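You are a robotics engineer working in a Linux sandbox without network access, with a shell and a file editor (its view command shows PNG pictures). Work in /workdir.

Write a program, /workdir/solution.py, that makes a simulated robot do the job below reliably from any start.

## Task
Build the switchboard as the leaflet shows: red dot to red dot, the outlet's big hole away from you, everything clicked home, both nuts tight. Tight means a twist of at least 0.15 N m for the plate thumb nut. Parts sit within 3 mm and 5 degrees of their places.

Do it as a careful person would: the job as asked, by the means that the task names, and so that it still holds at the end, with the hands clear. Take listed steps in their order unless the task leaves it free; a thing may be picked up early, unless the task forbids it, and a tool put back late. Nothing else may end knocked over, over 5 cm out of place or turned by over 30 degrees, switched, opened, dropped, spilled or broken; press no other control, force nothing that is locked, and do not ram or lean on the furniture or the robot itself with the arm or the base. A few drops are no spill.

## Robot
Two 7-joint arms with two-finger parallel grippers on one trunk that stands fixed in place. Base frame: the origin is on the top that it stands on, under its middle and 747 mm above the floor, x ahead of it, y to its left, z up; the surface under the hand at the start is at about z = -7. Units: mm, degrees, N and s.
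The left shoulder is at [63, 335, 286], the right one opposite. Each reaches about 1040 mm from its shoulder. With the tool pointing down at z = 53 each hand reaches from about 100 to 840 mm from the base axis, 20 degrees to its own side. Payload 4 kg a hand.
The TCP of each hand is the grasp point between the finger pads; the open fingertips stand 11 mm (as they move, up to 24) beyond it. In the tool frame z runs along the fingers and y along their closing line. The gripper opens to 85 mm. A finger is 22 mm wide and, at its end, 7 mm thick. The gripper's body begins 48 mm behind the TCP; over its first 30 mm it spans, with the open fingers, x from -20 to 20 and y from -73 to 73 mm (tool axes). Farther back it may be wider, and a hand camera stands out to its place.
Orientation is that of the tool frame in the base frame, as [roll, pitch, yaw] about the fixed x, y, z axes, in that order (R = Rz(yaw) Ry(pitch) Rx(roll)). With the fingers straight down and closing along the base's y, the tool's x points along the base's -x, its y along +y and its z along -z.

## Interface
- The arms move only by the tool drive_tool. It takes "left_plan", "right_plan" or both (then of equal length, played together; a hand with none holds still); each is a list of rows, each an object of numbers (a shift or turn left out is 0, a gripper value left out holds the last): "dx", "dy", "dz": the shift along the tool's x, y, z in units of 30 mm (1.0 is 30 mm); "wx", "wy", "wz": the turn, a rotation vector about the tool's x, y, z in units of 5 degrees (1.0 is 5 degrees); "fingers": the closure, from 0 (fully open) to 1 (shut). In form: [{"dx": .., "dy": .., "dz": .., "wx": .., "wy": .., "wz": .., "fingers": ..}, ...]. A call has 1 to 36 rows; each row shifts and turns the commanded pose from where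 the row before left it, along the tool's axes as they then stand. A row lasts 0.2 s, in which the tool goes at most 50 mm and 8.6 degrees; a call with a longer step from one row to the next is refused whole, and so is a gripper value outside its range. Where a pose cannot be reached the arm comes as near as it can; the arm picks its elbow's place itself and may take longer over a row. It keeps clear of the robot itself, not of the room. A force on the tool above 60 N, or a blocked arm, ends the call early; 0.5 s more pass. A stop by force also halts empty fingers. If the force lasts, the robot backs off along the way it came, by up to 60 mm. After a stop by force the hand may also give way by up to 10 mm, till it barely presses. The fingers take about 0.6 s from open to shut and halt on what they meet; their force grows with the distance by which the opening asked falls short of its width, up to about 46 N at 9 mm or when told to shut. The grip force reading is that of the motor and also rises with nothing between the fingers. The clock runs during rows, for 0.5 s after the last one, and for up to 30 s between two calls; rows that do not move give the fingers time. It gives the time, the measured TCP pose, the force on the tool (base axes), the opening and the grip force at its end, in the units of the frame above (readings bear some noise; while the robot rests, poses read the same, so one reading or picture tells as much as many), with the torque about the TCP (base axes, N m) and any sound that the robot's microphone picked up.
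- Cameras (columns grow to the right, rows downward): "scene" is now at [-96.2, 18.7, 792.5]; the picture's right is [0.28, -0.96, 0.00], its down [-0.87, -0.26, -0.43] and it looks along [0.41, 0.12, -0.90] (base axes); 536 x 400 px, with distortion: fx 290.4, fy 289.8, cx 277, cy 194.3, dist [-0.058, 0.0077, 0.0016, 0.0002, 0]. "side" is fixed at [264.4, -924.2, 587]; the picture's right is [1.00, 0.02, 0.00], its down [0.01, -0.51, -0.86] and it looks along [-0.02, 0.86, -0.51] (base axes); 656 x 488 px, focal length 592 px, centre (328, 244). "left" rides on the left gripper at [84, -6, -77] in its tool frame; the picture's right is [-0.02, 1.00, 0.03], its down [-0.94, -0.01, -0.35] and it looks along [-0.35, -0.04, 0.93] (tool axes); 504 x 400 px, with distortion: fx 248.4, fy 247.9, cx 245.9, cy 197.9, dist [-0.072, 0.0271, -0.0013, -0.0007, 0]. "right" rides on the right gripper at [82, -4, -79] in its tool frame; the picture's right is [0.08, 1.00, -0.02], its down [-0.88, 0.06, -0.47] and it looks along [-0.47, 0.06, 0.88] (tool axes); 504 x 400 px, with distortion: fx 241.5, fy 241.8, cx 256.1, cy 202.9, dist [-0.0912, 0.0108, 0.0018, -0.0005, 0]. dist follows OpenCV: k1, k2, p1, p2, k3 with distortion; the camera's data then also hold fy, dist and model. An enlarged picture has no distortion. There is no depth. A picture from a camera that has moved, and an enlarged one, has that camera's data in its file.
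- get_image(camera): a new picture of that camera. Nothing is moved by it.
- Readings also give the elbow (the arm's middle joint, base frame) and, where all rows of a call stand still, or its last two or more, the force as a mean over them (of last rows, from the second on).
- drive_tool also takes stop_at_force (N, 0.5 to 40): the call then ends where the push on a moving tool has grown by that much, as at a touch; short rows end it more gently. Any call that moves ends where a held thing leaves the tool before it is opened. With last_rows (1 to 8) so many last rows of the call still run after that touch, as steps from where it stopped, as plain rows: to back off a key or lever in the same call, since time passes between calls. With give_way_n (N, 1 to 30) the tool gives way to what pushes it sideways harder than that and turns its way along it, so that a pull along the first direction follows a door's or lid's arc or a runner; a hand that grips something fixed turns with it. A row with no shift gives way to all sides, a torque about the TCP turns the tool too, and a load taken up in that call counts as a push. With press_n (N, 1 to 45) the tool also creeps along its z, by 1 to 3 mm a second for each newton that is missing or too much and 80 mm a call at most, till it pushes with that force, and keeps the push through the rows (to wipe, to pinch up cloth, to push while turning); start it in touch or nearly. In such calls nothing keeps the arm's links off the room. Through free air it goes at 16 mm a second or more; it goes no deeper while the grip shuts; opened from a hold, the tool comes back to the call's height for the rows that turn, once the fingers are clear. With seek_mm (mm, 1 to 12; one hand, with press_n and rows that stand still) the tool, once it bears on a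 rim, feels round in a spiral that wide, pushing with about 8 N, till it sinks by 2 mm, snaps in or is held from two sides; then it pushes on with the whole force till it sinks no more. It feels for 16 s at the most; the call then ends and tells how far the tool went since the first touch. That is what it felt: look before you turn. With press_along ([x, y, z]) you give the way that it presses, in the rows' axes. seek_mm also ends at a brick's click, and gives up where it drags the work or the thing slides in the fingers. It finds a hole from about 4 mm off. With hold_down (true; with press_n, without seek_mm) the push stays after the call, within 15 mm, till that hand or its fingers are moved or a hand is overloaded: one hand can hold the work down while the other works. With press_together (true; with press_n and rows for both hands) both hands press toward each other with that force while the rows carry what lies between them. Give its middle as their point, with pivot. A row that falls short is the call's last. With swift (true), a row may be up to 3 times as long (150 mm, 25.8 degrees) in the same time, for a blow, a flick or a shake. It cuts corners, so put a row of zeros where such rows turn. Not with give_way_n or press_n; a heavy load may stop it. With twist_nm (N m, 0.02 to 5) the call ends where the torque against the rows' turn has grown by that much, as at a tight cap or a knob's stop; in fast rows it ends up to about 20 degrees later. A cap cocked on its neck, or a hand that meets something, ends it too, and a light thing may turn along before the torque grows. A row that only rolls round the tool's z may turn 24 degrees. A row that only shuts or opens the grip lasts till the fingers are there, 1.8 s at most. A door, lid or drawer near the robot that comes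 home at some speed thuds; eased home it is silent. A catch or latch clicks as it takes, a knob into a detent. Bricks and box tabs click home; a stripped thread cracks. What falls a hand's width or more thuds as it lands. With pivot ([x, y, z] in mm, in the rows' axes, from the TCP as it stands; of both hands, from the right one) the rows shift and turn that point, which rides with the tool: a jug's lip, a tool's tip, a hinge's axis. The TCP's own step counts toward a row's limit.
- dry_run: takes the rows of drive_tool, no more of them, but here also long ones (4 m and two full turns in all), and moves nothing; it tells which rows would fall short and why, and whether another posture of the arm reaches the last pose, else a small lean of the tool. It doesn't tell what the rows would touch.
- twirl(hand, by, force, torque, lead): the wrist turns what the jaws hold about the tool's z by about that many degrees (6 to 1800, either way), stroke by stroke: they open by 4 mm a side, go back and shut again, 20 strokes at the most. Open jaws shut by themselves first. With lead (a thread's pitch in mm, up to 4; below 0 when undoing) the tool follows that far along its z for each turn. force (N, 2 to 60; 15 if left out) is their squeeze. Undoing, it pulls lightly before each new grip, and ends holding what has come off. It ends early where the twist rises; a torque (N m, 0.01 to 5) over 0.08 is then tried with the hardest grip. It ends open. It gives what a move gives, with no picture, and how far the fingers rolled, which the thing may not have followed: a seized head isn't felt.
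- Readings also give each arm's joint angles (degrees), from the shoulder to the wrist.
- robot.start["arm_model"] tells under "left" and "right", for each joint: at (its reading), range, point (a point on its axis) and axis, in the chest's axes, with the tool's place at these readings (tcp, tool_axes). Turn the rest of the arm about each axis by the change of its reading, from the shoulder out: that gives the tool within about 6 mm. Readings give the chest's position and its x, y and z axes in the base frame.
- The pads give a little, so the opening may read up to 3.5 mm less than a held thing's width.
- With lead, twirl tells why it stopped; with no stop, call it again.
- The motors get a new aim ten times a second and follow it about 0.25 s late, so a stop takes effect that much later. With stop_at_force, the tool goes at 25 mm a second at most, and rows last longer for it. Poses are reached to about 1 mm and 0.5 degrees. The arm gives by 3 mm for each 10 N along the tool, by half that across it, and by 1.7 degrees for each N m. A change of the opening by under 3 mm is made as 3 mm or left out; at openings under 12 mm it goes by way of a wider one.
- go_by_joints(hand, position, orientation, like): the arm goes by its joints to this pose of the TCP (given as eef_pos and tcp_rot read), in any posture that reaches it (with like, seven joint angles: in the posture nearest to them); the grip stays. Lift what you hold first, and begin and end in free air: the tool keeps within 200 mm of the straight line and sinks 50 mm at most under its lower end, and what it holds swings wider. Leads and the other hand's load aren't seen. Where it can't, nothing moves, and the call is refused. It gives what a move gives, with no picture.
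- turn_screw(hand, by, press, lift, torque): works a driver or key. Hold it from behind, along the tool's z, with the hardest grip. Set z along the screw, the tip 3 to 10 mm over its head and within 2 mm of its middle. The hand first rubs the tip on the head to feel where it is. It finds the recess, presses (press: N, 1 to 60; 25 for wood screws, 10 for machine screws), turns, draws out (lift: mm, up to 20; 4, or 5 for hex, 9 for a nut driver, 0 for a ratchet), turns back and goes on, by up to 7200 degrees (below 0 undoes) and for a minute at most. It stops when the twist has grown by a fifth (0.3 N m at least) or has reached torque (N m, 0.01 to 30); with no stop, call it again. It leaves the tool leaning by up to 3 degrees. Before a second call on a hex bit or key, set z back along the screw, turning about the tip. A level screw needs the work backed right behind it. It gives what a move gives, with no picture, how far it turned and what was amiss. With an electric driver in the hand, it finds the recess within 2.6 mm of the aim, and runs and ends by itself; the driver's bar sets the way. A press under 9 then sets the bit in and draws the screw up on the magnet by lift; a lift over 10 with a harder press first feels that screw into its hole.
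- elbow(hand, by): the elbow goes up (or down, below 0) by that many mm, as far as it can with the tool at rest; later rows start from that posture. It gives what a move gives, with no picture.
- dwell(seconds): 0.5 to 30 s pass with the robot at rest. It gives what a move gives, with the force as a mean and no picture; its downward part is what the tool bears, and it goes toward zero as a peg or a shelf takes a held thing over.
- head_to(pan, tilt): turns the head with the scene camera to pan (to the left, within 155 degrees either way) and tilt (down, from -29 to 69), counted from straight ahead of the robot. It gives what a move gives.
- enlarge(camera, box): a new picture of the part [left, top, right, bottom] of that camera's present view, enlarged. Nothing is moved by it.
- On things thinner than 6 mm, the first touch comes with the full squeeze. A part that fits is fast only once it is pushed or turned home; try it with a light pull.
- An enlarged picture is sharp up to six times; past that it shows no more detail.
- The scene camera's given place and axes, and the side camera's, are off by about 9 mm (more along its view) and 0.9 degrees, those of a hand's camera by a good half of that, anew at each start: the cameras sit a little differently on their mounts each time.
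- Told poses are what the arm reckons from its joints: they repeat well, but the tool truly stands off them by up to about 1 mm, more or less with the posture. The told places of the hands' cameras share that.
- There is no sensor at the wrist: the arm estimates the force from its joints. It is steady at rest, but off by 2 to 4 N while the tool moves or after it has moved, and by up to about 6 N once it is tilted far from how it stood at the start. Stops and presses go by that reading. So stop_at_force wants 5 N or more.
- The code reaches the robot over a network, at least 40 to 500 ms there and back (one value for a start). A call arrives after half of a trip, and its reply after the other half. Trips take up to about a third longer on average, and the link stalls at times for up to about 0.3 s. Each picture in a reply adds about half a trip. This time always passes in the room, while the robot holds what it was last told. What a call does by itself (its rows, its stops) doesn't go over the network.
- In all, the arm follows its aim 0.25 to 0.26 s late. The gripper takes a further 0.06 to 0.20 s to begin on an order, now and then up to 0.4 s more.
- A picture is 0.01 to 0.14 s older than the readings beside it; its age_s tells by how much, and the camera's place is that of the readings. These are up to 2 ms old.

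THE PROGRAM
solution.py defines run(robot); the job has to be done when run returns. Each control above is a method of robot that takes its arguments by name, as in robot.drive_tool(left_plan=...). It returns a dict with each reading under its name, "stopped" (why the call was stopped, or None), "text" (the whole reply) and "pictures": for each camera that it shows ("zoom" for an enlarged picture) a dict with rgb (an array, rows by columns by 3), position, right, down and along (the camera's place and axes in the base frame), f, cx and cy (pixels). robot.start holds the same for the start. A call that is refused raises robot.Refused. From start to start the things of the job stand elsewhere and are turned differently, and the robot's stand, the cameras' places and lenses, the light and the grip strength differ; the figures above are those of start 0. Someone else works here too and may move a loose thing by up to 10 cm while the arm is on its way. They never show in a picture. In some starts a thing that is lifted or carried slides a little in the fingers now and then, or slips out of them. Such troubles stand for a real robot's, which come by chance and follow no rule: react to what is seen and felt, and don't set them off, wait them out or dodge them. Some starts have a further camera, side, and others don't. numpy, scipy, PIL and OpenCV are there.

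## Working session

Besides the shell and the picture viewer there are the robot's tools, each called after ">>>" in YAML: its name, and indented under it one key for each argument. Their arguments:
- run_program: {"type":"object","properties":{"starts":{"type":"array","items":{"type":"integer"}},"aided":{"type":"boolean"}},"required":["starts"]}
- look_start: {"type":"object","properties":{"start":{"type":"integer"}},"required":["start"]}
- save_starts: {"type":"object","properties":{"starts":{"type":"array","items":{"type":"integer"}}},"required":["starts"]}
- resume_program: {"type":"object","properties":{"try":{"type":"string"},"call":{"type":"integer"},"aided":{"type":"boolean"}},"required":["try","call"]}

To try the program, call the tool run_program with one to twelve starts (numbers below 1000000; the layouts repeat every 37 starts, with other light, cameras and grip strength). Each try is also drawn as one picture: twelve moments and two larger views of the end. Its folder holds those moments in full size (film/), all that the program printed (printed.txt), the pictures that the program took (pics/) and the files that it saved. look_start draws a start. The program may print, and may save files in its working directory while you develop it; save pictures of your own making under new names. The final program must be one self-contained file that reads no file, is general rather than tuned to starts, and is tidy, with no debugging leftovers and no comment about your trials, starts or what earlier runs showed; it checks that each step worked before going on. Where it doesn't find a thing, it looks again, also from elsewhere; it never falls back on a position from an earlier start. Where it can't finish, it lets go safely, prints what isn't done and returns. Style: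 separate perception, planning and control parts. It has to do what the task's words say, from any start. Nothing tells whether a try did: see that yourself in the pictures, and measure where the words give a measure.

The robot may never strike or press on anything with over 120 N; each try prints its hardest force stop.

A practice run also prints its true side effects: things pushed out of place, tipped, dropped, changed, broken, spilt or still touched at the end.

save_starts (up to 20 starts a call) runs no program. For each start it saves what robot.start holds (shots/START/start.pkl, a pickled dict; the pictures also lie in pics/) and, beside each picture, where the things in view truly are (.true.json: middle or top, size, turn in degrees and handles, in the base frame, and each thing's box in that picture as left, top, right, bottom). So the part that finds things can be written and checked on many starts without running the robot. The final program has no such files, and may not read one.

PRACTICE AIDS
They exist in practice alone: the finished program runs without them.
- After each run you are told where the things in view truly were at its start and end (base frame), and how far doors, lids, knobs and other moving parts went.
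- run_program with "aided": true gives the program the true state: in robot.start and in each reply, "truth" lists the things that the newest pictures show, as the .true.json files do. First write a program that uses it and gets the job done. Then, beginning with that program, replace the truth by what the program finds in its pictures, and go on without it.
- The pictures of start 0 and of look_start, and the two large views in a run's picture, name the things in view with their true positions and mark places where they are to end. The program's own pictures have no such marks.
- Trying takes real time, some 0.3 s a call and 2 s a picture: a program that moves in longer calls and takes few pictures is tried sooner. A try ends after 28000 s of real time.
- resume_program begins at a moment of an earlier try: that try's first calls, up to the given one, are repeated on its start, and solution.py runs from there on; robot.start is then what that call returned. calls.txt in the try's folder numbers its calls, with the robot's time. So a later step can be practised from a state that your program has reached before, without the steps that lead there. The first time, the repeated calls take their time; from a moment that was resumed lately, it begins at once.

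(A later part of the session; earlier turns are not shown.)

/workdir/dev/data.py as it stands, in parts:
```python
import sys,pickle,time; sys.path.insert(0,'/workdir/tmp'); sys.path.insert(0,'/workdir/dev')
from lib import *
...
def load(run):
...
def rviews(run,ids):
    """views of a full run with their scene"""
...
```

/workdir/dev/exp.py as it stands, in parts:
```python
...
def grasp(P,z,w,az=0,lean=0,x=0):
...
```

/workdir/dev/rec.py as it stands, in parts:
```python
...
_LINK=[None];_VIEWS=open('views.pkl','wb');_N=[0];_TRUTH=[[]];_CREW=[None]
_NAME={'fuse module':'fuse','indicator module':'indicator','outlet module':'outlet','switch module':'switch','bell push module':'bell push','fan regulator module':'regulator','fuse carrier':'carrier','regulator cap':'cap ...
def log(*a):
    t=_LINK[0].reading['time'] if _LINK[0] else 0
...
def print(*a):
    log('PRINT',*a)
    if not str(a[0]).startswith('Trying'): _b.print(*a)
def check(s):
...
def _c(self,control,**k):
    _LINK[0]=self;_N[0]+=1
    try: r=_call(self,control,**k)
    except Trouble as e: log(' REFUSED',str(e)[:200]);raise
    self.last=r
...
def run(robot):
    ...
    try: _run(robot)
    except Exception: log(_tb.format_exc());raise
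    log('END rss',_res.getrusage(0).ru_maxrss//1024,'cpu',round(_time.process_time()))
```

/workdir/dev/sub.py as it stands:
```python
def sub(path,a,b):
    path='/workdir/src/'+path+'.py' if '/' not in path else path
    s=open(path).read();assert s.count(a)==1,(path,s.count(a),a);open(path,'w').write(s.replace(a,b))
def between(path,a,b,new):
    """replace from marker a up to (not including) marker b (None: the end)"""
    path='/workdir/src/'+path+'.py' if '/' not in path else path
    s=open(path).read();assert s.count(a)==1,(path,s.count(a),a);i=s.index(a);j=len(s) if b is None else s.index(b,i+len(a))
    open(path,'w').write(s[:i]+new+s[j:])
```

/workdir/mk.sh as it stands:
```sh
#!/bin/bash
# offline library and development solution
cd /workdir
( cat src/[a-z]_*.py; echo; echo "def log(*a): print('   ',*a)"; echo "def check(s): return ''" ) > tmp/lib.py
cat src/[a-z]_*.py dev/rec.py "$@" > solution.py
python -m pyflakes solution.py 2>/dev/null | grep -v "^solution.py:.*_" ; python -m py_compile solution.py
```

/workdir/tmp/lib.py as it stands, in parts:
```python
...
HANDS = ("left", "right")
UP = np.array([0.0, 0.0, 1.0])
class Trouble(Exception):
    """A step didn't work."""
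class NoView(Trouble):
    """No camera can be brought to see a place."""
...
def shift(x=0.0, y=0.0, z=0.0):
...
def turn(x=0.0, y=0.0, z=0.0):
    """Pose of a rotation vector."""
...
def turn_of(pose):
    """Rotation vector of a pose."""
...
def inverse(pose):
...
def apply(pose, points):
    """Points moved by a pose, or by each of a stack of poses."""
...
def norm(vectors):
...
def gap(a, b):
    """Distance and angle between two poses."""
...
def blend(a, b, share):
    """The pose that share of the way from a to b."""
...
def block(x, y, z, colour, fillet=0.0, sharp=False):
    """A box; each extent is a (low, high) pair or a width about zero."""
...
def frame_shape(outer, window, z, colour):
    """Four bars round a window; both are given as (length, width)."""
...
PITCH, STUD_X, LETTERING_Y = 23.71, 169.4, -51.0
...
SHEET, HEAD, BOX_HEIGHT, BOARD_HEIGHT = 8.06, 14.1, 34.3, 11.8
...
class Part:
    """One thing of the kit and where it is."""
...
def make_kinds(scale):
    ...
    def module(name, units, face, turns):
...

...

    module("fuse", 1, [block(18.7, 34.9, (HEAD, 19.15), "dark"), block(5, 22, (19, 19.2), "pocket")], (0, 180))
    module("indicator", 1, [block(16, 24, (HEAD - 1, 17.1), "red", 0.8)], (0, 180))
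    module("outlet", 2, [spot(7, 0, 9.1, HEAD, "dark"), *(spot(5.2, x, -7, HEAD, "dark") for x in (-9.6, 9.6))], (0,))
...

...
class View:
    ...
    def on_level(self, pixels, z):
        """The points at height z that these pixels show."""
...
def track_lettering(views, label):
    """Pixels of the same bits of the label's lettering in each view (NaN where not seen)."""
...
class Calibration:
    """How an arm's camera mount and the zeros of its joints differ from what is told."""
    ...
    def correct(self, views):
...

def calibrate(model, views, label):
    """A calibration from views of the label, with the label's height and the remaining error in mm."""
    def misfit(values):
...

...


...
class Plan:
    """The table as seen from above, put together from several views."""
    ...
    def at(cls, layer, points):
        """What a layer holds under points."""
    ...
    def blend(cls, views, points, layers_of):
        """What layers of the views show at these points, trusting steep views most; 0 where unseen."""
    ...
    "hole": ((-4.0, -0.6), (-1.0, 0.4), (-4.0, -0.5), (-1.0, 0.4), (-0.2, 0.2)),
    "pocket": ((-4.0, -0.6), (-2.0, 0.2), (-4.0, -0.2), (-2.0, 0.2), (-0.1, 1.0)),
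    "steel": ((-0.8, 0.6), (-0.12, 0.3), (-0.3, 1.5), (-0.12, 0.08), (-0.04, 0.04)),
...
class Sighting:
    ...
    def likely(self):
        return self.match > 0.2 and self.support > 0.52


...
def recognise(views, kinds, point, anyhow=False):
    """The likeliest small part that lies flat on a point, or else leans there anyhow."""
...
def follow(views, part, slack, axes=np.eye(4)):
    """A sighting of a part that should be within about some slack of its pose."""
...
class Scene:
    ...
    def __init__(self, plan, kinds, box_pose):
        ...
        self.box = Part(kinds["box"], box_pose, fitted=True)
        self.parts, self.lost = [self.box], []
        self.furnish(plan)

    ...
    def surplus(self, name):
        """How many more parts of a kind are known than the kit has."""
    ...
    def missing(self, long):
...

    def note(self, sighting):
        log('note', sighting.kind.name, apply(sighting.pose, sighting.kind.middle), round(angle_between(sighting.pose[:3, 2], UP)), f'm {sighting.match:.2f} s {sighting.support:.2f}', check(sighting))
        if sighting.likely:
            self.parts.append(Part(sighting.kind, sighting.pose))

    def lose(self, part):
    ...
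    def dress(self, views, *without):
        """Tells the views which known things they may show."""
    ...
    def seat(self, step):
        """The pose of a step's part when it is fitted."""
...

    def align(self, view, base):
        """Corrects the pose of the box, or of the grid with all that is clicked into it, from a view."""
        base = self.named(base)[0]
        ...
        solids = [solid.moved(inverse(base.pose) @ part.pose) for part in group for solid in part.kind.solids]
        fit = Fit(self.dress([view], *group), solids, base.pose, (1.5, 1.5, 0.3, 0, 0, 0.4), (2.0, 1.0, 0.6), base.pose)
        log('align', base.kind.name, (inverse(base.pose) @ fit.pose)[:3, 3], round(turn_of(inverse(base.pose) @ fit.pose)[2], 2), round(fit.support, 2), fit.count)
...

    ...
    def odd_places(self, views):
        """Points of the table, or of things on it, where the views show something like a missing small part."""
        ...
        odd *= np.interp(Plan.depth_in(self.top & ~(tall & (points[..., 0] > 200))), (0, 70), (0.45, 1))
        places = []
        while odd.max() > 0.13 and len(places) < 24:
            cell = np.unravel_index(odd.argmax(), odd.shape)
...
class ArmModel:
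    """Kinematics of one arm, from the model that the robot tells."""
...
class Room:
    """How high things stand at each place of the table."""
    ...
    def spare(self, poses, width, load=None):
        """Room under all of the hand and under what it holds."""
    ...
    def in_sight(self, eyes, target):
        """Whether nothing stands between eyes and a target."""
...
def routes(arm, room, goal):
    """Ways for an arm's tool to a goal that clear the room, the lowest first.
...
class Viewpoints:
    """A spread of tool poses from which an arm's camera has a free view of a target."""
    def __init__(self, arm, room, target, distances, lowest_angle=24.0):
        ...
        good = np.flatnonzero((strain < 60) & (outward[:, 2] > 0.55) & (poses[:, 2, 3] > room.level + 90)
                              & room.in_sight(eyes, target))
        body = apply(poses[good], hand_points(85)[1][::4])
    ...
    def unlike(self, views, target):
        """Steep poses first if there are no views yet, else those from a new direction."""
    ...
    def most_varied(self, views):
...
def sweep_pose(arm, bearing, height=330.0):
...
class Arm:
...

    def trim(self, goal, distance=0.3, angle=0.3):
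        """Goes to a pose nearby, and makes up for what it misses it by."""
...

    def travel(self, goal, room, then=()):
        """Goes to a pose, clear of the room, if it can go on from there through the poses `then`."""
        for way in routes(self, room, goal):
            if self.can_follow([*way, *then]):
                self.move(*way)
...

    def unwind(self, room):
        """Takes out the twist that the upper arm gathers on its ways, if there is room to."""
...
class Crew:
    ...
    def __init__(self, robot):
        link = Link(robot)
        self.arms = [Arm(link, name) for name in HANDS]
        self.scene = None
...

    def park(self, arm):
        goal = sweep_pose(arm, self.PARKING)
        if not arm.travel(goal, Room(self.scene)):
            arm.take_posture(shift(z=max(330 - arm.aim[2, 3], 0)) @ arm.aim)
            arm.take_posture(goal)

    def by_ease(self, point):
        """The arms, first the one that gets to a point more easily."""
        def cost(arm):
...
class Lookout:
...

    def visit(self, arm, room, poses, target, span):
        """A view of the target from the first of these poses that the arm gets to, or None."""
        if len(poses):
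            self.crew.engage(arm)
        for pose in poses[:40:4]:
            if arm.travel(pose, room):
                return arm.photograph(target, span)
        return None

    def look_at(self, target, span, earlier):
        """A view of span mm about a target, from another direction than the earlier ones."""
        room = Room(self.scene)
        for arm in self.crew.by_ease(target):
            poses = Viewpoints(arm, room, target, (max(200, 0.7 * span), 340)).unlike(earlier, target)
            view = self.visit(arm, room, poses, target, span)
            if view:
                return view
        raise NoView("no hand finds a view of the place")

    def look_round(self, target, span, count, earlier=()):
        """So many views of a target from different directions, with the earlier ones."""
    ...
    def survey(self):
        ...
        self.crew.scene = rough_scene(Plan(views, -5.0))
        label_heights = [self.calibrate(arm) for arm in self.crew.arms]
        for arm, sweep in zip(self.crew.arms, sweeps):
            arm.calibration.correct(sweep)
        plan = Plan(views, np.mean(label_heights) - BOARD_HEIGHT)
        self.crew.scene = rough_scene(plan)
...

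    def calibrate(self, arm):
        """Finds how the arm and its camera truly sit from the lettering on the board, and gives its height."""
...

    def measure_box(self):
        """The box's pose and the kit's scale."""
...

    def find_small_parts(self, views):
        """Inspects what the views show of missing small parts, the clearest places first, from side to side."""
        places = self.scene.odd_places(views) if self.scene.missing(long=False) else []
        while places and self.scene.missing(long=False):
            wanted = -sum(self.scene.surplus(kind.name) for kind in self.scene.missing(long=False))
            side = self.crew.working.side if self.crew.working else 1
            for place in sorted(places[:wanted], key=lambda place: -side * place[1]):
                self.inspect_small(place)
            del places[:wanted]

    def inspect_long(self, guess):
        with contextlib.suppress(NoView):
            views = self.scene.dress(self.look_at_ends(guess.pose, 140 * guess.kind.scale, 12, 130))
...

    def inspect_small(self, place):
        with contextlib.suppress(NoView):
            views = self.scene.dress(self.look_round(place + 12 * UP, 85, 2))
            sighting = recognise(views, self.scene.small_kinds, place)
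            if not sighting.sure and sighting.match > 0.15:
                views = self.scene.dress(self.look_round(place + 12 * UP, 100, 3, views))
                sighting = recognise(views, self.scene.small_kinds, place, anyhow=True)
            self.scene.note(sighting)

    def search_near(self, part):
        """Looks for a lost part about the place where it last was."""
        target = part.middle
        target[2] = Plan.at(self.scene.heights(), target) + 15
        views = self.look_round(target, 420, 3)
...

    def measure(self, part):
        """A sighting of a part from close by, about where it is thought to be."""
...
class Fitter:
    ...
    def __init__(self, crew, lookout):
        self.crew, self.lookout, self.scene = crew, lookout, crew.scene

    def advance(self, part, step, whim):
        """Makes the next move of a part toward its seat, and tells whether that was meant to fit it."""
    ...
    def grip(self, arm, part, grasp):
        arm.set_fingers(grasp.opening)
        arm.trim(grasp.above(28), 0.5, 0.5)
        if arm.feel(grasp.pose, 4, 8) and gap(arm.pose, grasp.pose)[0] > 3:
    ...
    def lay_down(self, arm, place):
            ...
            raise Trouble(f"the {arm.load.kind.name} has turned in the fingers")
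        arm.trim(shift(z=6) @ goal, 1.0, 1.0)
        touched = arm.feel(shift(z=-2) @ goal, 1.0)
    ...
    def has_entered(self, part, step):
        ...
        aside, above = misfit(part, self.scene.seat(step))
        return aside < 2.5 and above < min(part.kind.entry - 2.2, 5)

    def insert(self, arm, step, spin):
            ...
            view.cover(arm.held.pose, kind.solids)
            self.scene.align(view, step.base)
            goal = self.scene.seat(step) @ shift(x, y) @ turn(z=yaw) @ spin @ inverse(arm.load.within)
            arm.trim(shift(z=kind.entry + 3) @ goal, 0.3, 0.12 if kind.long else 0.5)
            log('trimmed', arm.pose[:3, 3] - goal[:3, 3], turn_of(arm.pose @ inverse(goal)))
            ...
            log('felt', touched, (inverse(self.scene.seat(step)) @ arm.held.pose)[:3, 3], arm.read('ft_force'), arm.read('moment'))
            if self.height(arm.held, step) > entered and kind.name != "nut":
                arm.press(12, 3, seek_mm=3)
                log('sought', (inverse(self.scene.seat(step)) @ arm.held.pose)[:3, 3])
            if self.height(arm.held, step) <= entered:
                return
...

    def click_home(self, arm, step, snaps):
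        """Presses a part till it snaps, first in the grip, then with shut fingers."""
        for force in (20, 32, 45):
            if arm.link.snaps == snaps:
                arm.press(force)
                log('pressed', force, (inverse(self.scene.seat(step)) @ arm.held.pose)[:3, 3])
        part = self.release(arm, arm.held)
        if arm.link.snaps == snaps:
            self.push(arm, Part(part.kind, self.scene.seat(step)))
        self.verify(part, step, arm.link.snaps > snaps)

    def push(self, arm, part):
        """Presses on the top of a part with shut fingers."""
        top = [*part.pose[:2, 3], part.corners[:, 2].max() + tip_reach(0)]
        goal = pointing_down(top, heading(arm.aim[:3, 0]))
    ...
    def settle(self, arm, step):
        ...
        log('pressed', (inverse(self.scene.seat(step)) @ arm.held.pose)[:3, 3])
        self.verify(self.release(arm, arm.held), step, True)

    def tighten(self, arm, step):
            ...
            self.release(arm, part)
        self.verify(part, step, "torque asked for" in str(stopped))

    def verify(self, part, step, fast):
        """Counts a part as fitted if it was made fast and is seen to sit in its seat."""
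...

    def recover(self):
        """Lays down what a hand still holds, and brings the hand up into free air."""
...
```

```bash
cd /workdir && grep -v " mv \| odd \| posture \| still " runs/018_start9/out.txt | sed -n 20,75p | cut -c1-200; grep "verify\| load " runs/018_start9/out.txt | cut -c1-150 | head -40; cat dev/t21.py
```

```text
[559 c266] ADVANCE grid [448.4 273.8   6.2] rss 242 cpu 40
[559 c266] move grid left 4.1 final lean 11 w 53 73 togo 0.0
[565 c269] confirm [ 0.4 -0.2  0.1] [-0.  -0.  -0.1] m 0.82 s 0.96 T [-0.2 -1.3 -0.7] tilt 0
[578 c276] grip 0.4 [0.2 0.8 0.8] [-2.4  0.1  1.2] 46.7
[586 c281] load [ 0.5  0.  -0.4] [-0.  0. -0.] m 0.42 s 0.89 T [-0.6 -0.4  0.4] tilt 0
[586 c282] align box [ 0.4 -0.3  0. ] -0.11 0.81 189
[593 c286] trimmed [-0.4 -0.1 24.8] [-0.1 -0.2 -0. ]
[598 c287] felt False [0.6 0.4 0.2] [-0.4  0.2  5.2] [ 0.  -0.1  0.1]
[600 c288] pressed [0.6 0.5 0. ]
[619 c302] verify grid True 0.7 0.5 m 0.62 s 0.94 T [-0.6 -0.2  0.5] tilt 0
[619 c302] ADVANCE fuse [195.7  36.4   4. ] rss 242 cpu 41
[629 c304] move fuse right 36.4 [156.3  99.4   4.2] lean 28 w 38 58 togo 1.0
[645 c309] confirm [-0.3  0.5 -0. ] [ 0.  0. -0.] m 0.72 s 0.86 T [-0.6 -0.2 -0. ] tilt 90
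[656 c315] grip 0.2 [ 0.6  0.2 -0.7] [ 0.   0.4 -0.6] 46.9
[664 c320] load [-0.1 -0.  -0.1] [-0.   0.2  0. ] m 0.66 s 0.99 T [0.6 0.3 0.4] tilt 90
[670 c323] laid False [ 0.5  0.7 -0.1] [-1.7  0.1  2.6]
[674 c325] ADVANCE fuse [156.   98.    4.2] rss 242 cpu 42
[692 c329] move fuse left 13.9 [156.   98.    8.4] lean 28 w 38 58 togo 0.0
[707 c334] confirm [-0.8 -0.4 -0.8] [-0.2  0.1 -0.5] m 0.61 s 0.89 T [-0.8 -0.4 -0.7] tilt 90
[717 c339] grip 0.2 [ 0.3  0.6 -0. ] [-0.6  2.1  2.8] 46.6
[727 c344] load [-0.4 -0.  -0.1] [ 0.  -0.3 -0. ] m 0.27 s 0.73 T [ 0.1 -0.2 -0.4] tilt 0
[734 c347] laid False [ 0.4  0.2 -0.3] [-2.5 -1.   4.8]
[737 c349] ADVANCE fuse [156.   98.    9.9] rss 242 cpu 45
[749 c352] move fuse right 3.7 final lean 0 w 38 58 togo 0.0
[764 c357] confirm [ 0.7  0.6 -0. ] [-0.   0.   0.3] m 0.46 s 0.83 T [-0.3  0.6  0.9] tilt 0
[776 c364] grip 0.2 [-0.5 -0.2  0.2] [-0.5 -0.3 -2.4] 46.7
[784 c369] load [-0.1 -0.  -0.4] [ 0.   0.3 -0. ] m 0.11 s 0.83 T [ 0.6 -0.5  0.3] tilt 0
[784 c370] align grid [ 0.  -0.1  0.1] 0.12 0.87 259
[791 c374] trimmed [-0.4 -0.5 17.6] [ 0.1 -0.3 -0.1]
[794 c375]   .. stopped in row 11 (right hand): the force on the tool changed by as much as was asked; the commanded pose now lies on the row's line, as far along as the tool got
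[794 c375] felt True [-0.4  0.4  8.3] [-0.6  2.1 -2.5] [-0.1 -0.2  0. ]
[803 c376]   .. the right tool went since the first touch: [1.0, 2.8, -2.8] stopped in row 3 (right hand): it sank and bears again, or is held from two sides; the commanded pose is now the measured on
[803 c376] sought [-2.5  0.7  3.9]
[805 c377]   .. heard: snap
[805 c377] pressed 20 [-2.4  0.8 -0.2]
[844 c391] verify fuse True 2.0 1.0 m -0.03 s 0.83 T [-0.2 -0.5  0.3] tilt 1
[844 c391] PRINT Trying again: the fuse isn't home.
[892 c421] note regulator [-76.3 273.   15.4] 90 m 0.51 s 0.19 T none
[922 c435] note regulator [-79.5 248.8  15.6] 56 m 0.82 s 0.07 T none
[944 c444] note nut [231.2 219.7  -0.2] 121 m 0.18 s 0.41 T WRONG switch [14.2 -7.3 -4.2] tilt 90
[959 c450] note nut [436.6  -7.9  16.6] 90 m -0.05 s 0.11 T none
[971 c456] note nut [297.7 307.2  12. ] 0 m 0.05 s 0.40 T WRONG outlet [ -5.3 -15.8   5. ] tilt 0
[988 c465] note regulator [558.2  92.9   3.4] 45 m 0.63 s 0.18 T none
[1002 c471] note cap [ 248.7 -140.1    4.8] 90 m 0.09 s 0.00 T WRONG regulator [-1.3 10.9 -7.2] tilt 0
[1013 c477] note nut [222.3 214.2  15.4] 90 m 0.02 s 0.11 T WRONG switch [  5.3 -12.8  11.4] tilt 90
[1024 c483] note carrier [244.7 -74.4  18.2] 89 m -0.02 s 0.10 T none
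[1033 c489] note nut [375.8  27.8   4.1] 90 m -0.07 s 0.11 T none
[1047 c496] note nut [475.7 405.4   3.8] 90 m -0.08 s 0.14 T none
[1061 c503] note nut [80.4 11.6 25.7] 90 m 0.01 s 0.21 T none
[1147 c552] note nut [754.3 -19.1   2.6] 90 m -0.08 s 0.01 T none
[1180 c565] note regulator [870.  343.6  20.9] 69 m 0.77 s 0.10 T none
[1199 c572] note nut [206.5  -0.2  14.8] 90 m -0.09 s 0.13 T none
[1236 c583] note nut [800.3 -70.1   0.8] 0 m 0.09 s 0.09 T none
[1253 c590]  REFUSED go_by_joints was refused: it found no way there; nothing moved
[1262 c594] note regulator [-95.6 108.9   7.6] 55 m 0.51 s 0.12 T none
[1292 c603] note regulator [823.4 -75.   12.2] 3 m 0.66 s 0.18 T none
[586 c281] load [ 0.5  0.  -0.4] [-0.  0. -0.] m 0.42 s 0.89 T [-0.6 -0.4  0.4] tilt 0
[619 c302] verify grid True 0.7 0.5 m 0.62 s 0.94 T [-0.6 -0.2  0.5] tilt 0
[664 c320] load [-0.1 -0.  -0.1] [-0.   0.2  0. ] m 0.66 s 0.99 T [0.6 0.3 0.4] tilt 90
[727 c344] load [-0.4 -0.  -0.1] [ 0.  -0.3 -0. ] m 0.27 s 0.73 T [ 0.1 -0.2 -0.4] tilt 0
[784 c369] load [-0.1 -0.  -0.4] [ 0.   0.3 -0. ] m 0.11 s 0.83 T [ 0.6 -0.5  0.3] tilt 0
[844 c391] verify fuse True 2.0 1.0 m -0.03 s 0.83 T [-0.2 -0.5  0.3] tilt 1
from t16 import *
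import resource,lib
lib.log=lambda *a:None
for s in map(int,sys.argv[1:]):
    V=views(f'017_start{s}',lambda r:'sweep' in r['tag'] or 'ends_box' in r['tag'] or 'ends_long' in r['tag']);C={}
    f=open(f'/workdir/runs/017_start{s}/views.pkl','rb')
    try:
        while 1: r=pickle.load(f);C[r['arm']]=r['correction']
    except EOFError: pass
    if s==3: C['right']=shift(.7,4.9,2.7)@turn(-.2,.4,.4)
    for v in V: v.pose=v.told@C[v.rec['arm']]
    with_palette(V,9);T=truth(s);S=[v for v in V if 'sweep' in v.rec['tag']];E=[v for v in V if 'ends_box' in v.rec['tag']];L=[v for v in V if 'ends_long' in v.rec['tag']]
    t0=time.time();P=Plan(S,E[0].rec['args'][0][2]-72);sc=rough_scene(P);B=sc.box.pose
    F=Fit(E,make_kinds(1.0)['box'].solids,B,(20,10,3,0,0,3),(16,10,6,3,1.5,0.8),B,0.08);P.level=F.pose[2,3]-46.1*F.scale
    sc=Scene(P,make_kinds(F.scale),F.pose)
    for k,W in zip(sc.missing(True),(L[:4],L[4:])):
        r=measure_long_part(sc.dress(W),Part(k,shift(z=sc.level+6)@P.locate(k,sc.parts)[1]));sc.note(r)
        tt=[t for t in T if NAME[t['name']]==k.name][0]
        print('  ',k.name,f'm {r.match:.2f} s {r.support:.2f}',apply(r.pose,k.middle)-tt['centre'],round(wrap(heading(r.pose[:3,0])-tt['yaw']),1),round(angle_between(r.pose[:3,2],UP),1),tt['tilt'])
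    sc.furnish(P);t1=time.time();O=[];lib.log=lambda *a:O.append(a[2]);pl=sc.odd_places(S);lib.log=lambda *a:None
    out=[]
    for p,o in zip(pl,O):
        t=min(T,key=lambda t:norm((p-t['centre'])[:2]));d=norm((p-t['centre'])[:2]);out.append(f"{NAME[t['name']][:3]}{d:.0f}:{o}" if d<20 else f"XX{p[:2].astype(int)}:{o}")
    print(s,*out,'MISSED',[(NAME[t['name']],t['centre']) for t in T if t['size'][0]<200 and min(norm((p-t['centre'])[:2]) for p in pl)>20],round(t1-t0),round(time.time()-t1),resource.getrusage(0).ru_maxrss//1024)
    del V,S,E,L,W
```

```bash
cd /workdir && cat > /tmp/ed.py <<'EOF'
import sys; sys.path.insert(0,'/workdir/dev')
from sub import *
# 1 joint calibration
between('d_calib','def calibrate(',None,'''def calibrate(models, views, label):
    """Calibrations of the arms from each one's views of the label, the label's height and the remaining error."""
    def calibrations(values):
        found = [Calibration(model, own) for model, own in zip(models, values[:-1].reshape(len(models), -1))]
        for calibration, own in zip(found, views):
            calibration.correct(own)
        return found

    def scatter(values):
        calibrations(values)
        points = np.array([view.on_level(track, values[-1]) for view, track in zip(every_view, tracks)])
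        middle = np.nansum(points, axis=0) / np.maximum(seen.sum(axis=0), 1)[:, None]
        return np.nan_to_num(points - middle)[..., :2]

    every_view, spread = sum(views, []), np.tile(Calibration.SPREAD, len(models))
    values = np.append(0 * spread, label[2, 3])
    for _ in range(2):
        calibrations(values)
        tracks = track_lettering(every_view, shift(z=values[-1] - label[2, 3]) @ label)
        seen = np.isfinite(tracks[..., 0])
        values = least_squares(lambda v: np.append(scatter(v), 0.35 * v[:-1] / spread), values,
                               loss="soft_l1", f_scale=0.4, x_scale=[*spread, 5]).x
    enough = all(np.sum(own.sum(axis=1) >= 3) >= 9 for own in np.split(seen, len(models)))
    return calibrations(values), values[-1], np.percentile(norm(scatter(values))[seen], 85) if enough else np.inf
''')
sub('q_look','''        label_heights = [self.calibrate(arm) for arm in self.crew.arms]
''','''        label_height = self.calibrate()
''')
sub('q_look','np.mean(label_heights) - BOARD_HEIGHT','label_height - BOARD_HEIGHT')
between('q_look','    def calibrate(self, arm):','    def measure_box','''    def calibrate(self):
        """Finds how the arms and their cameras truly sit from the lettering on the board, and gives its height."""
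        arms, room = self.crew.arms, Room(self.scene)
        label = min((self.scene.box.pose @ shift(place * PITCH, LETTERING_Y, -BOX_HEIGHT) for place in (-3, 3.8)),
                    key=lambda pose: abs(pose[1, 3]))
        target, views = label[:3, 3], [[] for _ in arms]
        for count in (12, 17, 24):
            for arm, own in zip(arms, views):
                choice = Viewpoints(arm, room, target + 3 * UP, (150, 350), 32)
                while len(own) < count:
                    own.append(self.visit(arm, room, choice.most_varied(own) if own else choice.unlike(own, target),
                                          target, 150))
            calibrations, height, error = calibrate([arm.model for arm in arms], views, label)
            log('calib', *((c.mount[:3, 3], turn_of(c.mount), (c.zeros * 100).astype(int)) for c in calibrations), round(height, 2), round(error, 2))
            if error < 0.6:
                for arm, calibration in zip(arms, calibrations):
                    arm.calibration = calibration
                return height
        raise Trouble("the cameras couldn't be calibrated")

''')
between('q_look','    def visit(','    def look_round','''    def visit(self, arm, room, poses, target, span):
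        """A view of the target from the first of these poses that the arm gets to."""
        for pose in poses[:40:4]:
            if self.crew.engage(arm).travel(pose, room):
                return arm.photograph(target, span)
        raise NoView(f"the {arm.name} hand finds no view of the place")

    def look_at(self, target, span, earlier):
        """A view of span mm about a target, from another direction than the earlier ones."""
        room = Room(self.scene)
        for arm in self.crew.by_ease(target):
            poses = Viewpoints(arm, room, target, (max(200, 0.7 * span), 340)).unlike(earlier, target)
            with contextlib.suppress(NoView):
                return self.visit(arm, room, poses, target, span)
        raise NoView("no hand finds a view of the place")

''')
# 2 fuse face
sub('b_solid','''    module("fuse", 1, [block(18.7, 34.9, (HEAD, 19.15), "dark"), block(5, 22, (19, 19.2), "pocket")], (0, 180))
''','''    holder = frame_shape((18.7, 34.9), (12.8, 29), (HEAD, 19.15), "dark")
    module("fuse", 1, [*holder, block(12.8, 29, (HEAD, HEAD + 0.2), "pocket")], (0, 180))
''')
sub('g_recognise','"pocket": ((-4.0, -0.6), (-2.0, 0.2), (-4.0, -0.2), (-2.0, 0.2), (-0.1, 1.0)),','"pocket": ((-4.0, -0.6), (-3.0, 0.2), (-4.0, 2.0), (-3.0, -0.2), (0.0, 1.0)),')
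EOF
python /tmp/ed.py && ./mk.sh && cat > dev/t30.py <<'EOF'
from data import *
import lib
for run in sys.argv[1:]:
    st=pickle.load(open(f'/workdir/runs/{run}/start.pkl','rb')) if run>'018' else pickle.load(open(f'/workdir/shots/{run.split("start")[1]}/start.pkl','rb'))
    models=[ArmModel(st['arm_model'][n],shift(*st['chest position'])) for n in HANDS]
    V=views(run,lambda r:any('calib' in t for t in ([r['tag']] if isinstance(r['tag'],str) else r['tag'])))
    W=[[v for v in V if v.rec['arm']==h][:12] for h in HANDS]
    t=[w[0].rec['args'][0] for w in W if w]
    if len(t)<2 or norm(t[0]-t[1])>5 or V[0].joints is None: print(run,'differs',t,V[0].joints is None);continue
    print(run,t[0],V[0].rec.keys())
EOF
export OMP_NUM_THREADS=1 OPENBLAS_NUM_THREADS=1; cd dev; python t30.py 018_start9 018_start2 017_start{2,3,8,9,14,0,4,6}
```

```text
018_start9 [238.72 143.18   6.8 ] dict_keys(['id', 'arm', 'tag', 'pic', 'tool', 'width', 'joints', 'pose', 'args', 'truth', 'time', 'load', 'scale', 'level', 'parts', 'palette'])
018_start2 differs [array([256.71, 342.07,   6.8 ]), array([239.86, 181.73,   6.8 ])] False
017_start2 differs [array([256.71, 342.07,   6.7 ]), array([239.86, 181.73,   6.7 ])] True
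017_start3 differs [array([248.71, 246.07,   6.7 ]), array([248.71, 246.07,   6.7 ])] True
017_start8 differs [array([ 273.84, -164.59,    6.7 ]), array([ 273.84, -164.59,    6.7 ])] True
017_start9 differs [array([238.72, 143.18,   6.7 ]), array([238.72, 143.18,   6.7 ])] True
017_start14 differs [array([185.  ,  53.13,   6.7 ]), array([185.  ,  53.13,   6.7 ])] True
017_start0 differs [array([216.15, 129.86,   6.7 ]), array([216.15, 129.86,   6.7 ])] True
017_start4 differs [array([ 263.58, -143.09,    6.7 ]), array([ 263.58, -143.09,    6.7 ])] True
017_start6 differs [array([254.88,  94.44,   6.7 ]), array([254.88,  94.44,   6.7 ])] True
```

```bash
cd /workdir/dev && cat > t30.py <<'EOF'
from data import *
import lib
for run in sys.argv[1:]:
    st=pickle.load(open(f'/workdir/runs/{run}/start.pkl','rb'))
    models=[ArmModel(st['arm_model'][n],shift(*st['chest position'])) for n in HANDS]
    V=rviews(run,lambda r:'calibrate' in r['tag'])
    W=[[v for v in V if v.rec['arm']==h][:12] for h in HANDS]
    label=V[0].parts[0].pose.copy();label[:3,3]=V[0].rec['args'][0]
    t0=time.time();C,h,e=calibrate(models,W,label);print(time.time()-t0,h,e)
    for c in C: print(c.mount[:3,3],turn_of(c.mount),c.zeros)
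    I=rviews(run,lambda r:'inspect_small' in r['tag'] and 'survey' in r['tag'])
    groups=[list(g) for _,g in itertools.groupby(I,lambda v:tuple(v.rec['args'][0]))]
    for g in groups:
        out=[]
        for new in (0,1):
            if new:
                for v in g: C[HANDS.index(v.rec['arm'])].correct([v])
            K=g[0].K
            s=recognise(g[:2],[k for k in K.values() if not k.long],g[0].rec['args'][0]-12*UP) if not new else follow(g[:2],Part(s.kind,s.pose),(4,4,4,2,2,4))
            T=g[0].rec['truth'];T=T['things'] if isinstance(T,dict) else T
            m=apply(s.pose,s.kind.middle);t=min(T,key=lambda t:norm(m-t['centre']));out.append(m-t['centre'])
        print(g[0].rec['arm'],s.kind.name,t['name'],*out,f'{s.match:.2f} {s.support:.2f}')
EOF
export OMP_NUM_THREADS=1 OPENBLAS_NUM_THREADS=1; python t30.py 018_start9; cat t16.py
```

```text
2.0314674377441406 4.190892056765721 0.21394331507441394
[ 1.1  -3.91  0.11] [ 0.09 -0.33  0.01] [-0.07 -0.02 -0.11  0.01  0.03 -0.    0.  ]
[ 1.46 -0.17 -9.19] [0.16 0.26 0.08] [-0.01  0.03 -0.01 -0.12 -0.    0.08  0.  ]
right switch switch module [-0.63 -0.44  0.03] [-0.71 -0.45 -0.  ] 0.79 0.94
right regulator fan regulator module [-0.44 -0.48  0.23] [-0.41 -0.53  0.19] 0.81 0.99
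right switch switch module [-0.56 -0.37 -0.03] [-0.55 -0.4  -0.1 ] 0.78 0.92
right nut plate thumb nut [-0.51  0.19  0.79] [-0.48  0.12  0.69] 0.63 0.97
right indicator indicator module [-0.33  0.11 -0.64] [-0.25  0.07 -0.74] 0.78 0.98
right carrier fuse carrier [-0.33 -0.26 -0.9 ] [-0.32 -0.42 -0.96] 0.73 0.97
right fuse fuse module [-0.23 -0.53  0.02] [-0.2  -0.62 -0.09] 0.72 0.91
right nut plate thumb nut [0.07 0.12 0.91] [0.16 0.04 0.74] 0.64 0.96
right switch switch module [ 0.22 -0.57  0.13] [ 0.33 -0.69 -0.05] 0.72 0.96
left outlet outlet module [ 0.09 -0.33  0.5 ] [0.07 0.07 0.46] 0.81 0.98
left switch switch module [ 0.06 -0.47 -0.6 ] [ 0.01  0.06 -0.65] 0.80 0.93
left bell push bell push module [-0.35 -0.21 -0.08] [-0.55 -0.01 -0.11] 0.74 0.95
left cap regulator cap [ 0.18 -0.47  0.05] [-0.02 -0.13  0.23] 0.73 0.97
left switch switch module [ 0.75 -0.81 -0.22] [ 0.27 -0.27 -0.2 ] 0.78 0.89
from data import *
from tab import truth
NAME={'fuse module':'fuse','indicator module':'indicator','outlet module':'outlet','switch module':'switch','bell push module':'bell push','fan regulator module':'regulator','fuse carrier':'carrier','regulator cap':'cap','plate thumb nut':'nut','module grid':'grid','face plate':'plate'}
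def setup(s):
    V=views(f'017_start{s}')
    for h in HANDS:
        W=[v for v in V if v.rec['arm']==h];C=W[-1].rec['correction']
        if s==3 and h=='right': C=shift(.7,4.9,2.7)@turn(-.2,.4,.4)
        for v in W: v.pose=v.told@C
    with_palette(V,9);T=truth(s)
    E=[v for v in V if 'ends_box' in v.rec['tag']];z=E[0].rec['args'][0][2]-26
    P=Plan([v for v in V if 'sweep' in v.rec['tag']],z-46);K=make_kinds(1.0)
    a,b=E[0].rec['args'][0],E[-1].rec['args'][0];B=shift(*((a+b)/2-[0,0,26]))@turn(z=heading(a-b))
    return V,T,E,P,B
if __name__=='__main__':
  for s in map(int,sys.argv[1:]):
    V,T,E,P,B=setup(s);k=[t for t in T if t['name']=='module grid'][0]['size'][0]/369;K=make_kinds(k)
    lev=np.median([t['foot_top_z'][0] for t in T]);G={}
    for v in V:
        if v.rec['tag'][2:4]==['inspect','run']: G.setdefault(tuple(v.rec['args'][0]),[]).append(v)
    ims=[];R=[];print('start',s,k)
    for p,W in G.items():
        t0=time.time();r=recognise(W[:2],[x for x in K.values() if not x.long],np.array([*p[:2],lev]));m=apply(r.pose,r.kind.middle)
        t=min(T,key=lambda t:norm(m-t['centre']));ok=norm(m-t['centre'])<20
        print(f"{r.kind.name:10s} {NAME[t['name']] if ok else '-':10s} m {r.match:.2f} s {r.support:.2f} {time.time()-t0:.1f}s",(m-t['centre']).round(1) if ok else '',round(angle_between(r.pose[:3,2],UP)))
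        if ok: R.append((r.kind.name,r.pose,[v.id for v in W]))
        for v in W[:2]:
            o=Outline(v,r.pose,r.kind.solids);o.search(r.pose,0.8);ims.append(draw(o,r.pose)[30:-30,80:-80])
        for v in W: v.__dict__.pop('colours',0);v.__dict__.pop('opponent',0)
    sheet(ims,8,scale=0.65);pickle.dump(R,open(f'tmp/rec{s}.pkl','wb'))
```

```bash
cd /workdir && cat > /tmp/ed.py <<'EOF'
import sys; sys.path.insert(0,'/workdir/dev')
from sub import *
sub('g_recognise','''        return self.match > 0.2 and self.support > 0.52
''','''        return self.support > np.interp(self.match, (-0.1, -0.05, 0.2), (1, 0.75, 0.52))
''')
# relative verification
sub('h_scene','''    def align(self, view, base):
        """Corrects the pose of the box, or of the grid with all that is clicked into it, from a view."""''','''    def align(self, views, base):
        """Corrects the pose of the box, or of the grid with all that is clicked into it, from some views."""''')
sub('h_scene','self.dress([view], *group)','self.dress(views, *group)')
sub('r_handle','self.scene.align(view, step.base)','self.scene.align([view], step.base)')
# trim
between('p_arm','    def trim(','    def travel(','''    def trim(self, goal, angle=0.5):
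        """Goes to a pose nearby, and makes up for what it misses it by."""
        for _ in range(4):
            self.aim = blend(self.aim, self.pose, 0.6)
            self.move(goal, step=10)
            if np.all(np.less(gap(self.pose, goal), (0.9, angle))):
                break

''')
sub('r_handle','arm.trim(grasp.above(28), 0.5, 0.5)','arm.trim(grasp.above(28))')
sub('r_handle','arm.trim(shift(z=6) @ goal, 1.0, 1.0)','arm.trim(shift(z=6) @ goal, 1.0)')
sub('r_handle','goal, 0.3, 0.12 if kind.long else 0.5)','goal, 0.25 if kind.long else 0.5)')
sub('r_handle','''            if self.height(arm.held, step) > entered and kind.name != "nut":
                arm.press(12, 3, seek_mm=3)
                log('sought', (inverse(self.scene.seat(step)) @ arm.held.pose)[:3, 3])
''','''            for options in [{}] + [{"seek_mm": 3}] * (kind.name != "nut"):
                if self.height(arm.held, step) > entered:
                    arm.press(12, **options)
                    log('sought', options, (inverse(self.scene.seat(step)) @ arm.held.pose)[:3, 3])
''')
# getting clear
sub('p_arm','''        for way in routes(self, room, goal):
''','''        self.step_aside(room)
        for way in routes(self, room, goal):
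''')
sub('p_arm','''    def unwind(''','''    def step_aside(self, room):
        """Rises and moves away from anything tall that the hand has come too near to."""
        raised = shift(z=60) @ self.aim
        if room.spare(raised, self.width, self.load) < 0:
            poses = np.array([shift(*reach * turn(z=bearing)[:3, 0]) @ raised
                              for reach in (15, 30, 60) for bearing in range(0, 360, 30)])
            for pose in poses[(room.spare(poses, self.width, self.load) > 12)][:5]:
                if self.can_follow([raised, pose]):
                    self.move(raised, pose, step=20)
                    break

    def unwind(''')
between('q_look','    def park(','    def by_ease','''    def park(self, arm):
        goal, room = sweep_pose(arm, self.PARKING), Room(self.scene)
        if not arm.travel(goal, room) and not any(arm.travel(sweep_pose(arm, bearing), room) and arm.travel(goal, room)
                                                  for bearing in (0, -45, 45)):
            arm.take_posture(shift(z=max(330 - arm.aim[2, 3], 0)) @ arm.aim)
            arm.take_posture(goal)

''')
sub('l_room','''                              & room.in_sight(eyes, target))''','''                              & ((poses[:, 0, 3] > -30) | (arm.side * poses[:, 1, 3] > 330))
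                              & room.in_sight(eyes, target))''')
# searches
sub('h_scene','''        if sighting.likely:
            self.parts.append(Part(sighting.kind, sighting.pose))
''','''        part = Part(sighting.kind, sighting.pose)
        believed = sighting.likely and Plan.at(self.furniture, part.middle) < part.middle[2] + 100
        self.parts += [part] * int(believed)
        return believed
''')
sub('h_scene','''    def note(self, sighting):
''','''    def note(self, sighting):
        """Adds the part of a sighting if that is to be believed, and tells whether it is."""
''')
sub('h_scene','''        self.parts, self.lost = [self.box], []
''','''        self.parts, self.lost, self.false_places = [self.box], [], []
''')
sub('h_scene','''        places = []
        while odd.max()''','''        for place in self.false_places:
            odd[norm(points[..., :2] - place[:2]) < 30] *= 0.4
        places = []
        while odd.max()''')
between('q_look','    def find_small_parts','    def inspect_long','''    def find_small_parts(self, views):
        """Inspects what the views show of missing small parts, the clearest places first, from side to side."""
        places = self.scene.odd_places(views) if self.scene.missing(long=False) else []
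        patience = len(self.scene.false_places) + 6
        while places and self.scene.missing(long=False) and len(self.scene.false_places) < patience:
            wanted = -sum(self.scene.surplus(kind.name) for kind in self.scene.missing(long=False))
            side = self.crew.working.side if self.crew.working else 1
            batch = sorted(places[:wanted], key=lambda place: -side * place[1])
            self.scene.false_places += [place for place in batch if not self.inspect_small(place)]
            del places[:wanted]

''')
between('q_look','    def inspect_small','    def search_near','''    def inspect_small(self, place):
        """Looks closely at a place, and tells whether a small part was found there."""
        try:
            views = self.scene.dress(self.look_round(place + 12 * UP, 85, 2))
            sighting = recognise(views, self.scene.small_kinds, place)
            if not sighting.sure and sighting.match > 0.1 and sighting.support > 0.2:
                views = self.scene.dress(self.look_round(place + 12 * UP, 100, 3, views))
                sighting = recognise(views, self.scene.small_kinds, place, anyhow=True)
        except NoView:
            return False
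        return self.scene.note(sighting)

''')
between('q_look','    def measure(self',None,'''    def measure(self, part, base):
        """A sighting of a part from close by, about where it is thought to be on a base, which is measured too."""
        if part.kind.long:
            views = self.look_at_ends(part.pose, 150 * part.kind.scale, 26, 130)
        else:
            views = self.look_round(part.middle + 15 * UP, 100, 2)
        self.scene.align(views, base)
        slack = (2, 2, 3, 4, 1, 0.5) if part.kind.long else (2, 2, 3, 4, 4, 3)
        return follow(self.scene.dress(views, part), part, slack, part.pose)
''')
between('r_handle','    def click_home','    def push(','''    def click_home(self, arm, step, snaps):
        """Presses a part till it snaps, first in the grip, then with shut fingers."""
        for force in (20, 32, 45):
            if arm.link.snaps == snaps:
                arm.press(force)
                log('pressed', force, (inverse(self.scene.seat(step)) @ arm.held.pose)[:3, 3])
        part = self.release(arm, arm.held)
        if arm.link.snaps > snaps and self.has_entered(part, step):
            self.accept(part, step)
            return
        self.push(arm, Part(part.kind, self.scene.seat(step)))
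        self.verify(part, step, 2.5 if arm.link.snaps > self.snaps_before_step else 0.8)

''')
sub('r_handle','self.verify(self.release(arm, arm.held), step, True)','self.verify(self.release(arm, arm.held), step, 2.8)')
sub('r_handle','''        self.verify(part, step, "torque asked for" in str(stopped))
''','''        if "torque asked for" not in str(stopped):
            raise Trouble("the nut doesn't get tight")
        self.verify(part, step, 2.2)
''')
between('r_handle','    def verify(','    def recover','''    def verify(self, part, step, tolerance):
        """Counts a part as fitted if it is seen in its seat, at most so much too high."""
        sighting = self.lookout.measure(part, step.base)
        part.pose = sighting.pose
        aside, above = misfit(part, self.scene.seat(step))
        log('verify', step.name, tolerance, round(aside, 1), round(above, 1), f'm {sighting.match:.2f} s {sighting.support:.2f}', check(sighting))
        if not sighting.likely:
            self.scene.lose(part)
        if not (sighting.likely and aside < 4 and above < tolerance):
            raise Trouble(f"the {step.name} isn't home")
        self.accept(part, step)

    def accept(self, part, step):
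        part.pose, part.fitted = self.scene.seat(step), True
        self.snaps_before_step = self.crew.link.snaps

''')
sub('r_handle','''crew, lookout, crew.scene
''','''crew, lookout, crew.scene
        self.snaps_before_step = crew.link.snaps
''')
sub('r_handle','aside < 2.5 and above < min(','aside < 4 and above < min(')
sub('q_look','''        link = Link(robot)
        self.arms = [Arm(link, name) for name in HANDS]''','''        self.link = Link(robot)
        self.arms = [Arm(self.link, name) for name in HANDS]''')
sub('/workdir/dev/rec.py','''    _LINK[0]=self;_N[0]+=1
''','''    _LINK[0]=self;_N[0]+=1
    if self.reading['time']>_CAP[0] or _CAP[2]>_CAP[1]: raise SystemExit('dev cap')
''')
sub('/workdir/dev/rec.py','''    log('PRINT',*a)
''','''    log('PRINT',*a);_CAP[2]+=1
''')
sub('/workdir/dev/rec.py','''def log(*a):''','''_CAP=[4500,7,0]
_acc=Fitter.accept
def _ac(self,part,step): _acc(self,part,step);_CAP[2]=0;log('ACCEPT',step.name)
Fitter.accept=_ac
def log(*a):''')
sub('/workdir/dev/rec.py','''    except Exception: log''','''    except SystemExit: print('DEV CAP')
    except Exception: log''')
EOF
python /tmp/ed.py && ./mk.sh && export OMP_NUM_THREADS=1 OPENBLAS_NUM_THREADS=1 && (python dev/t16.py 2 3 8 | grep "start\|fuse" & python dev/t16.py 9 14 | grep "start\|fuse"; wait)
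```

```text
start 9 0.940379403794038
fuse       fuse       m 0.72 s 0.96 1.0s [-0.8 -1.3 -1.2] 89
start 14 1.002710027100271
fuse       fuse       m 0.80 s 0.94 1.0s [0.1 0.4 0.5] 89
fuse       -          m 0.04 s 0.40 1.1s  90
start 2 1.021680216802168
fuse       fuse       m 0.78 s 0.92 1.1s [ 0.5 -0.5  0.2] 90
start 3 1.051490514905149
fuse       fuse       m 0.75 s 0.98 1.2s [-1.3  1.   1.3] 89
start 8 1.070460704607046
fuse       fuse       m 0.69 s 0.95 1.1s [ 0.   0.  -0.7] 90
```

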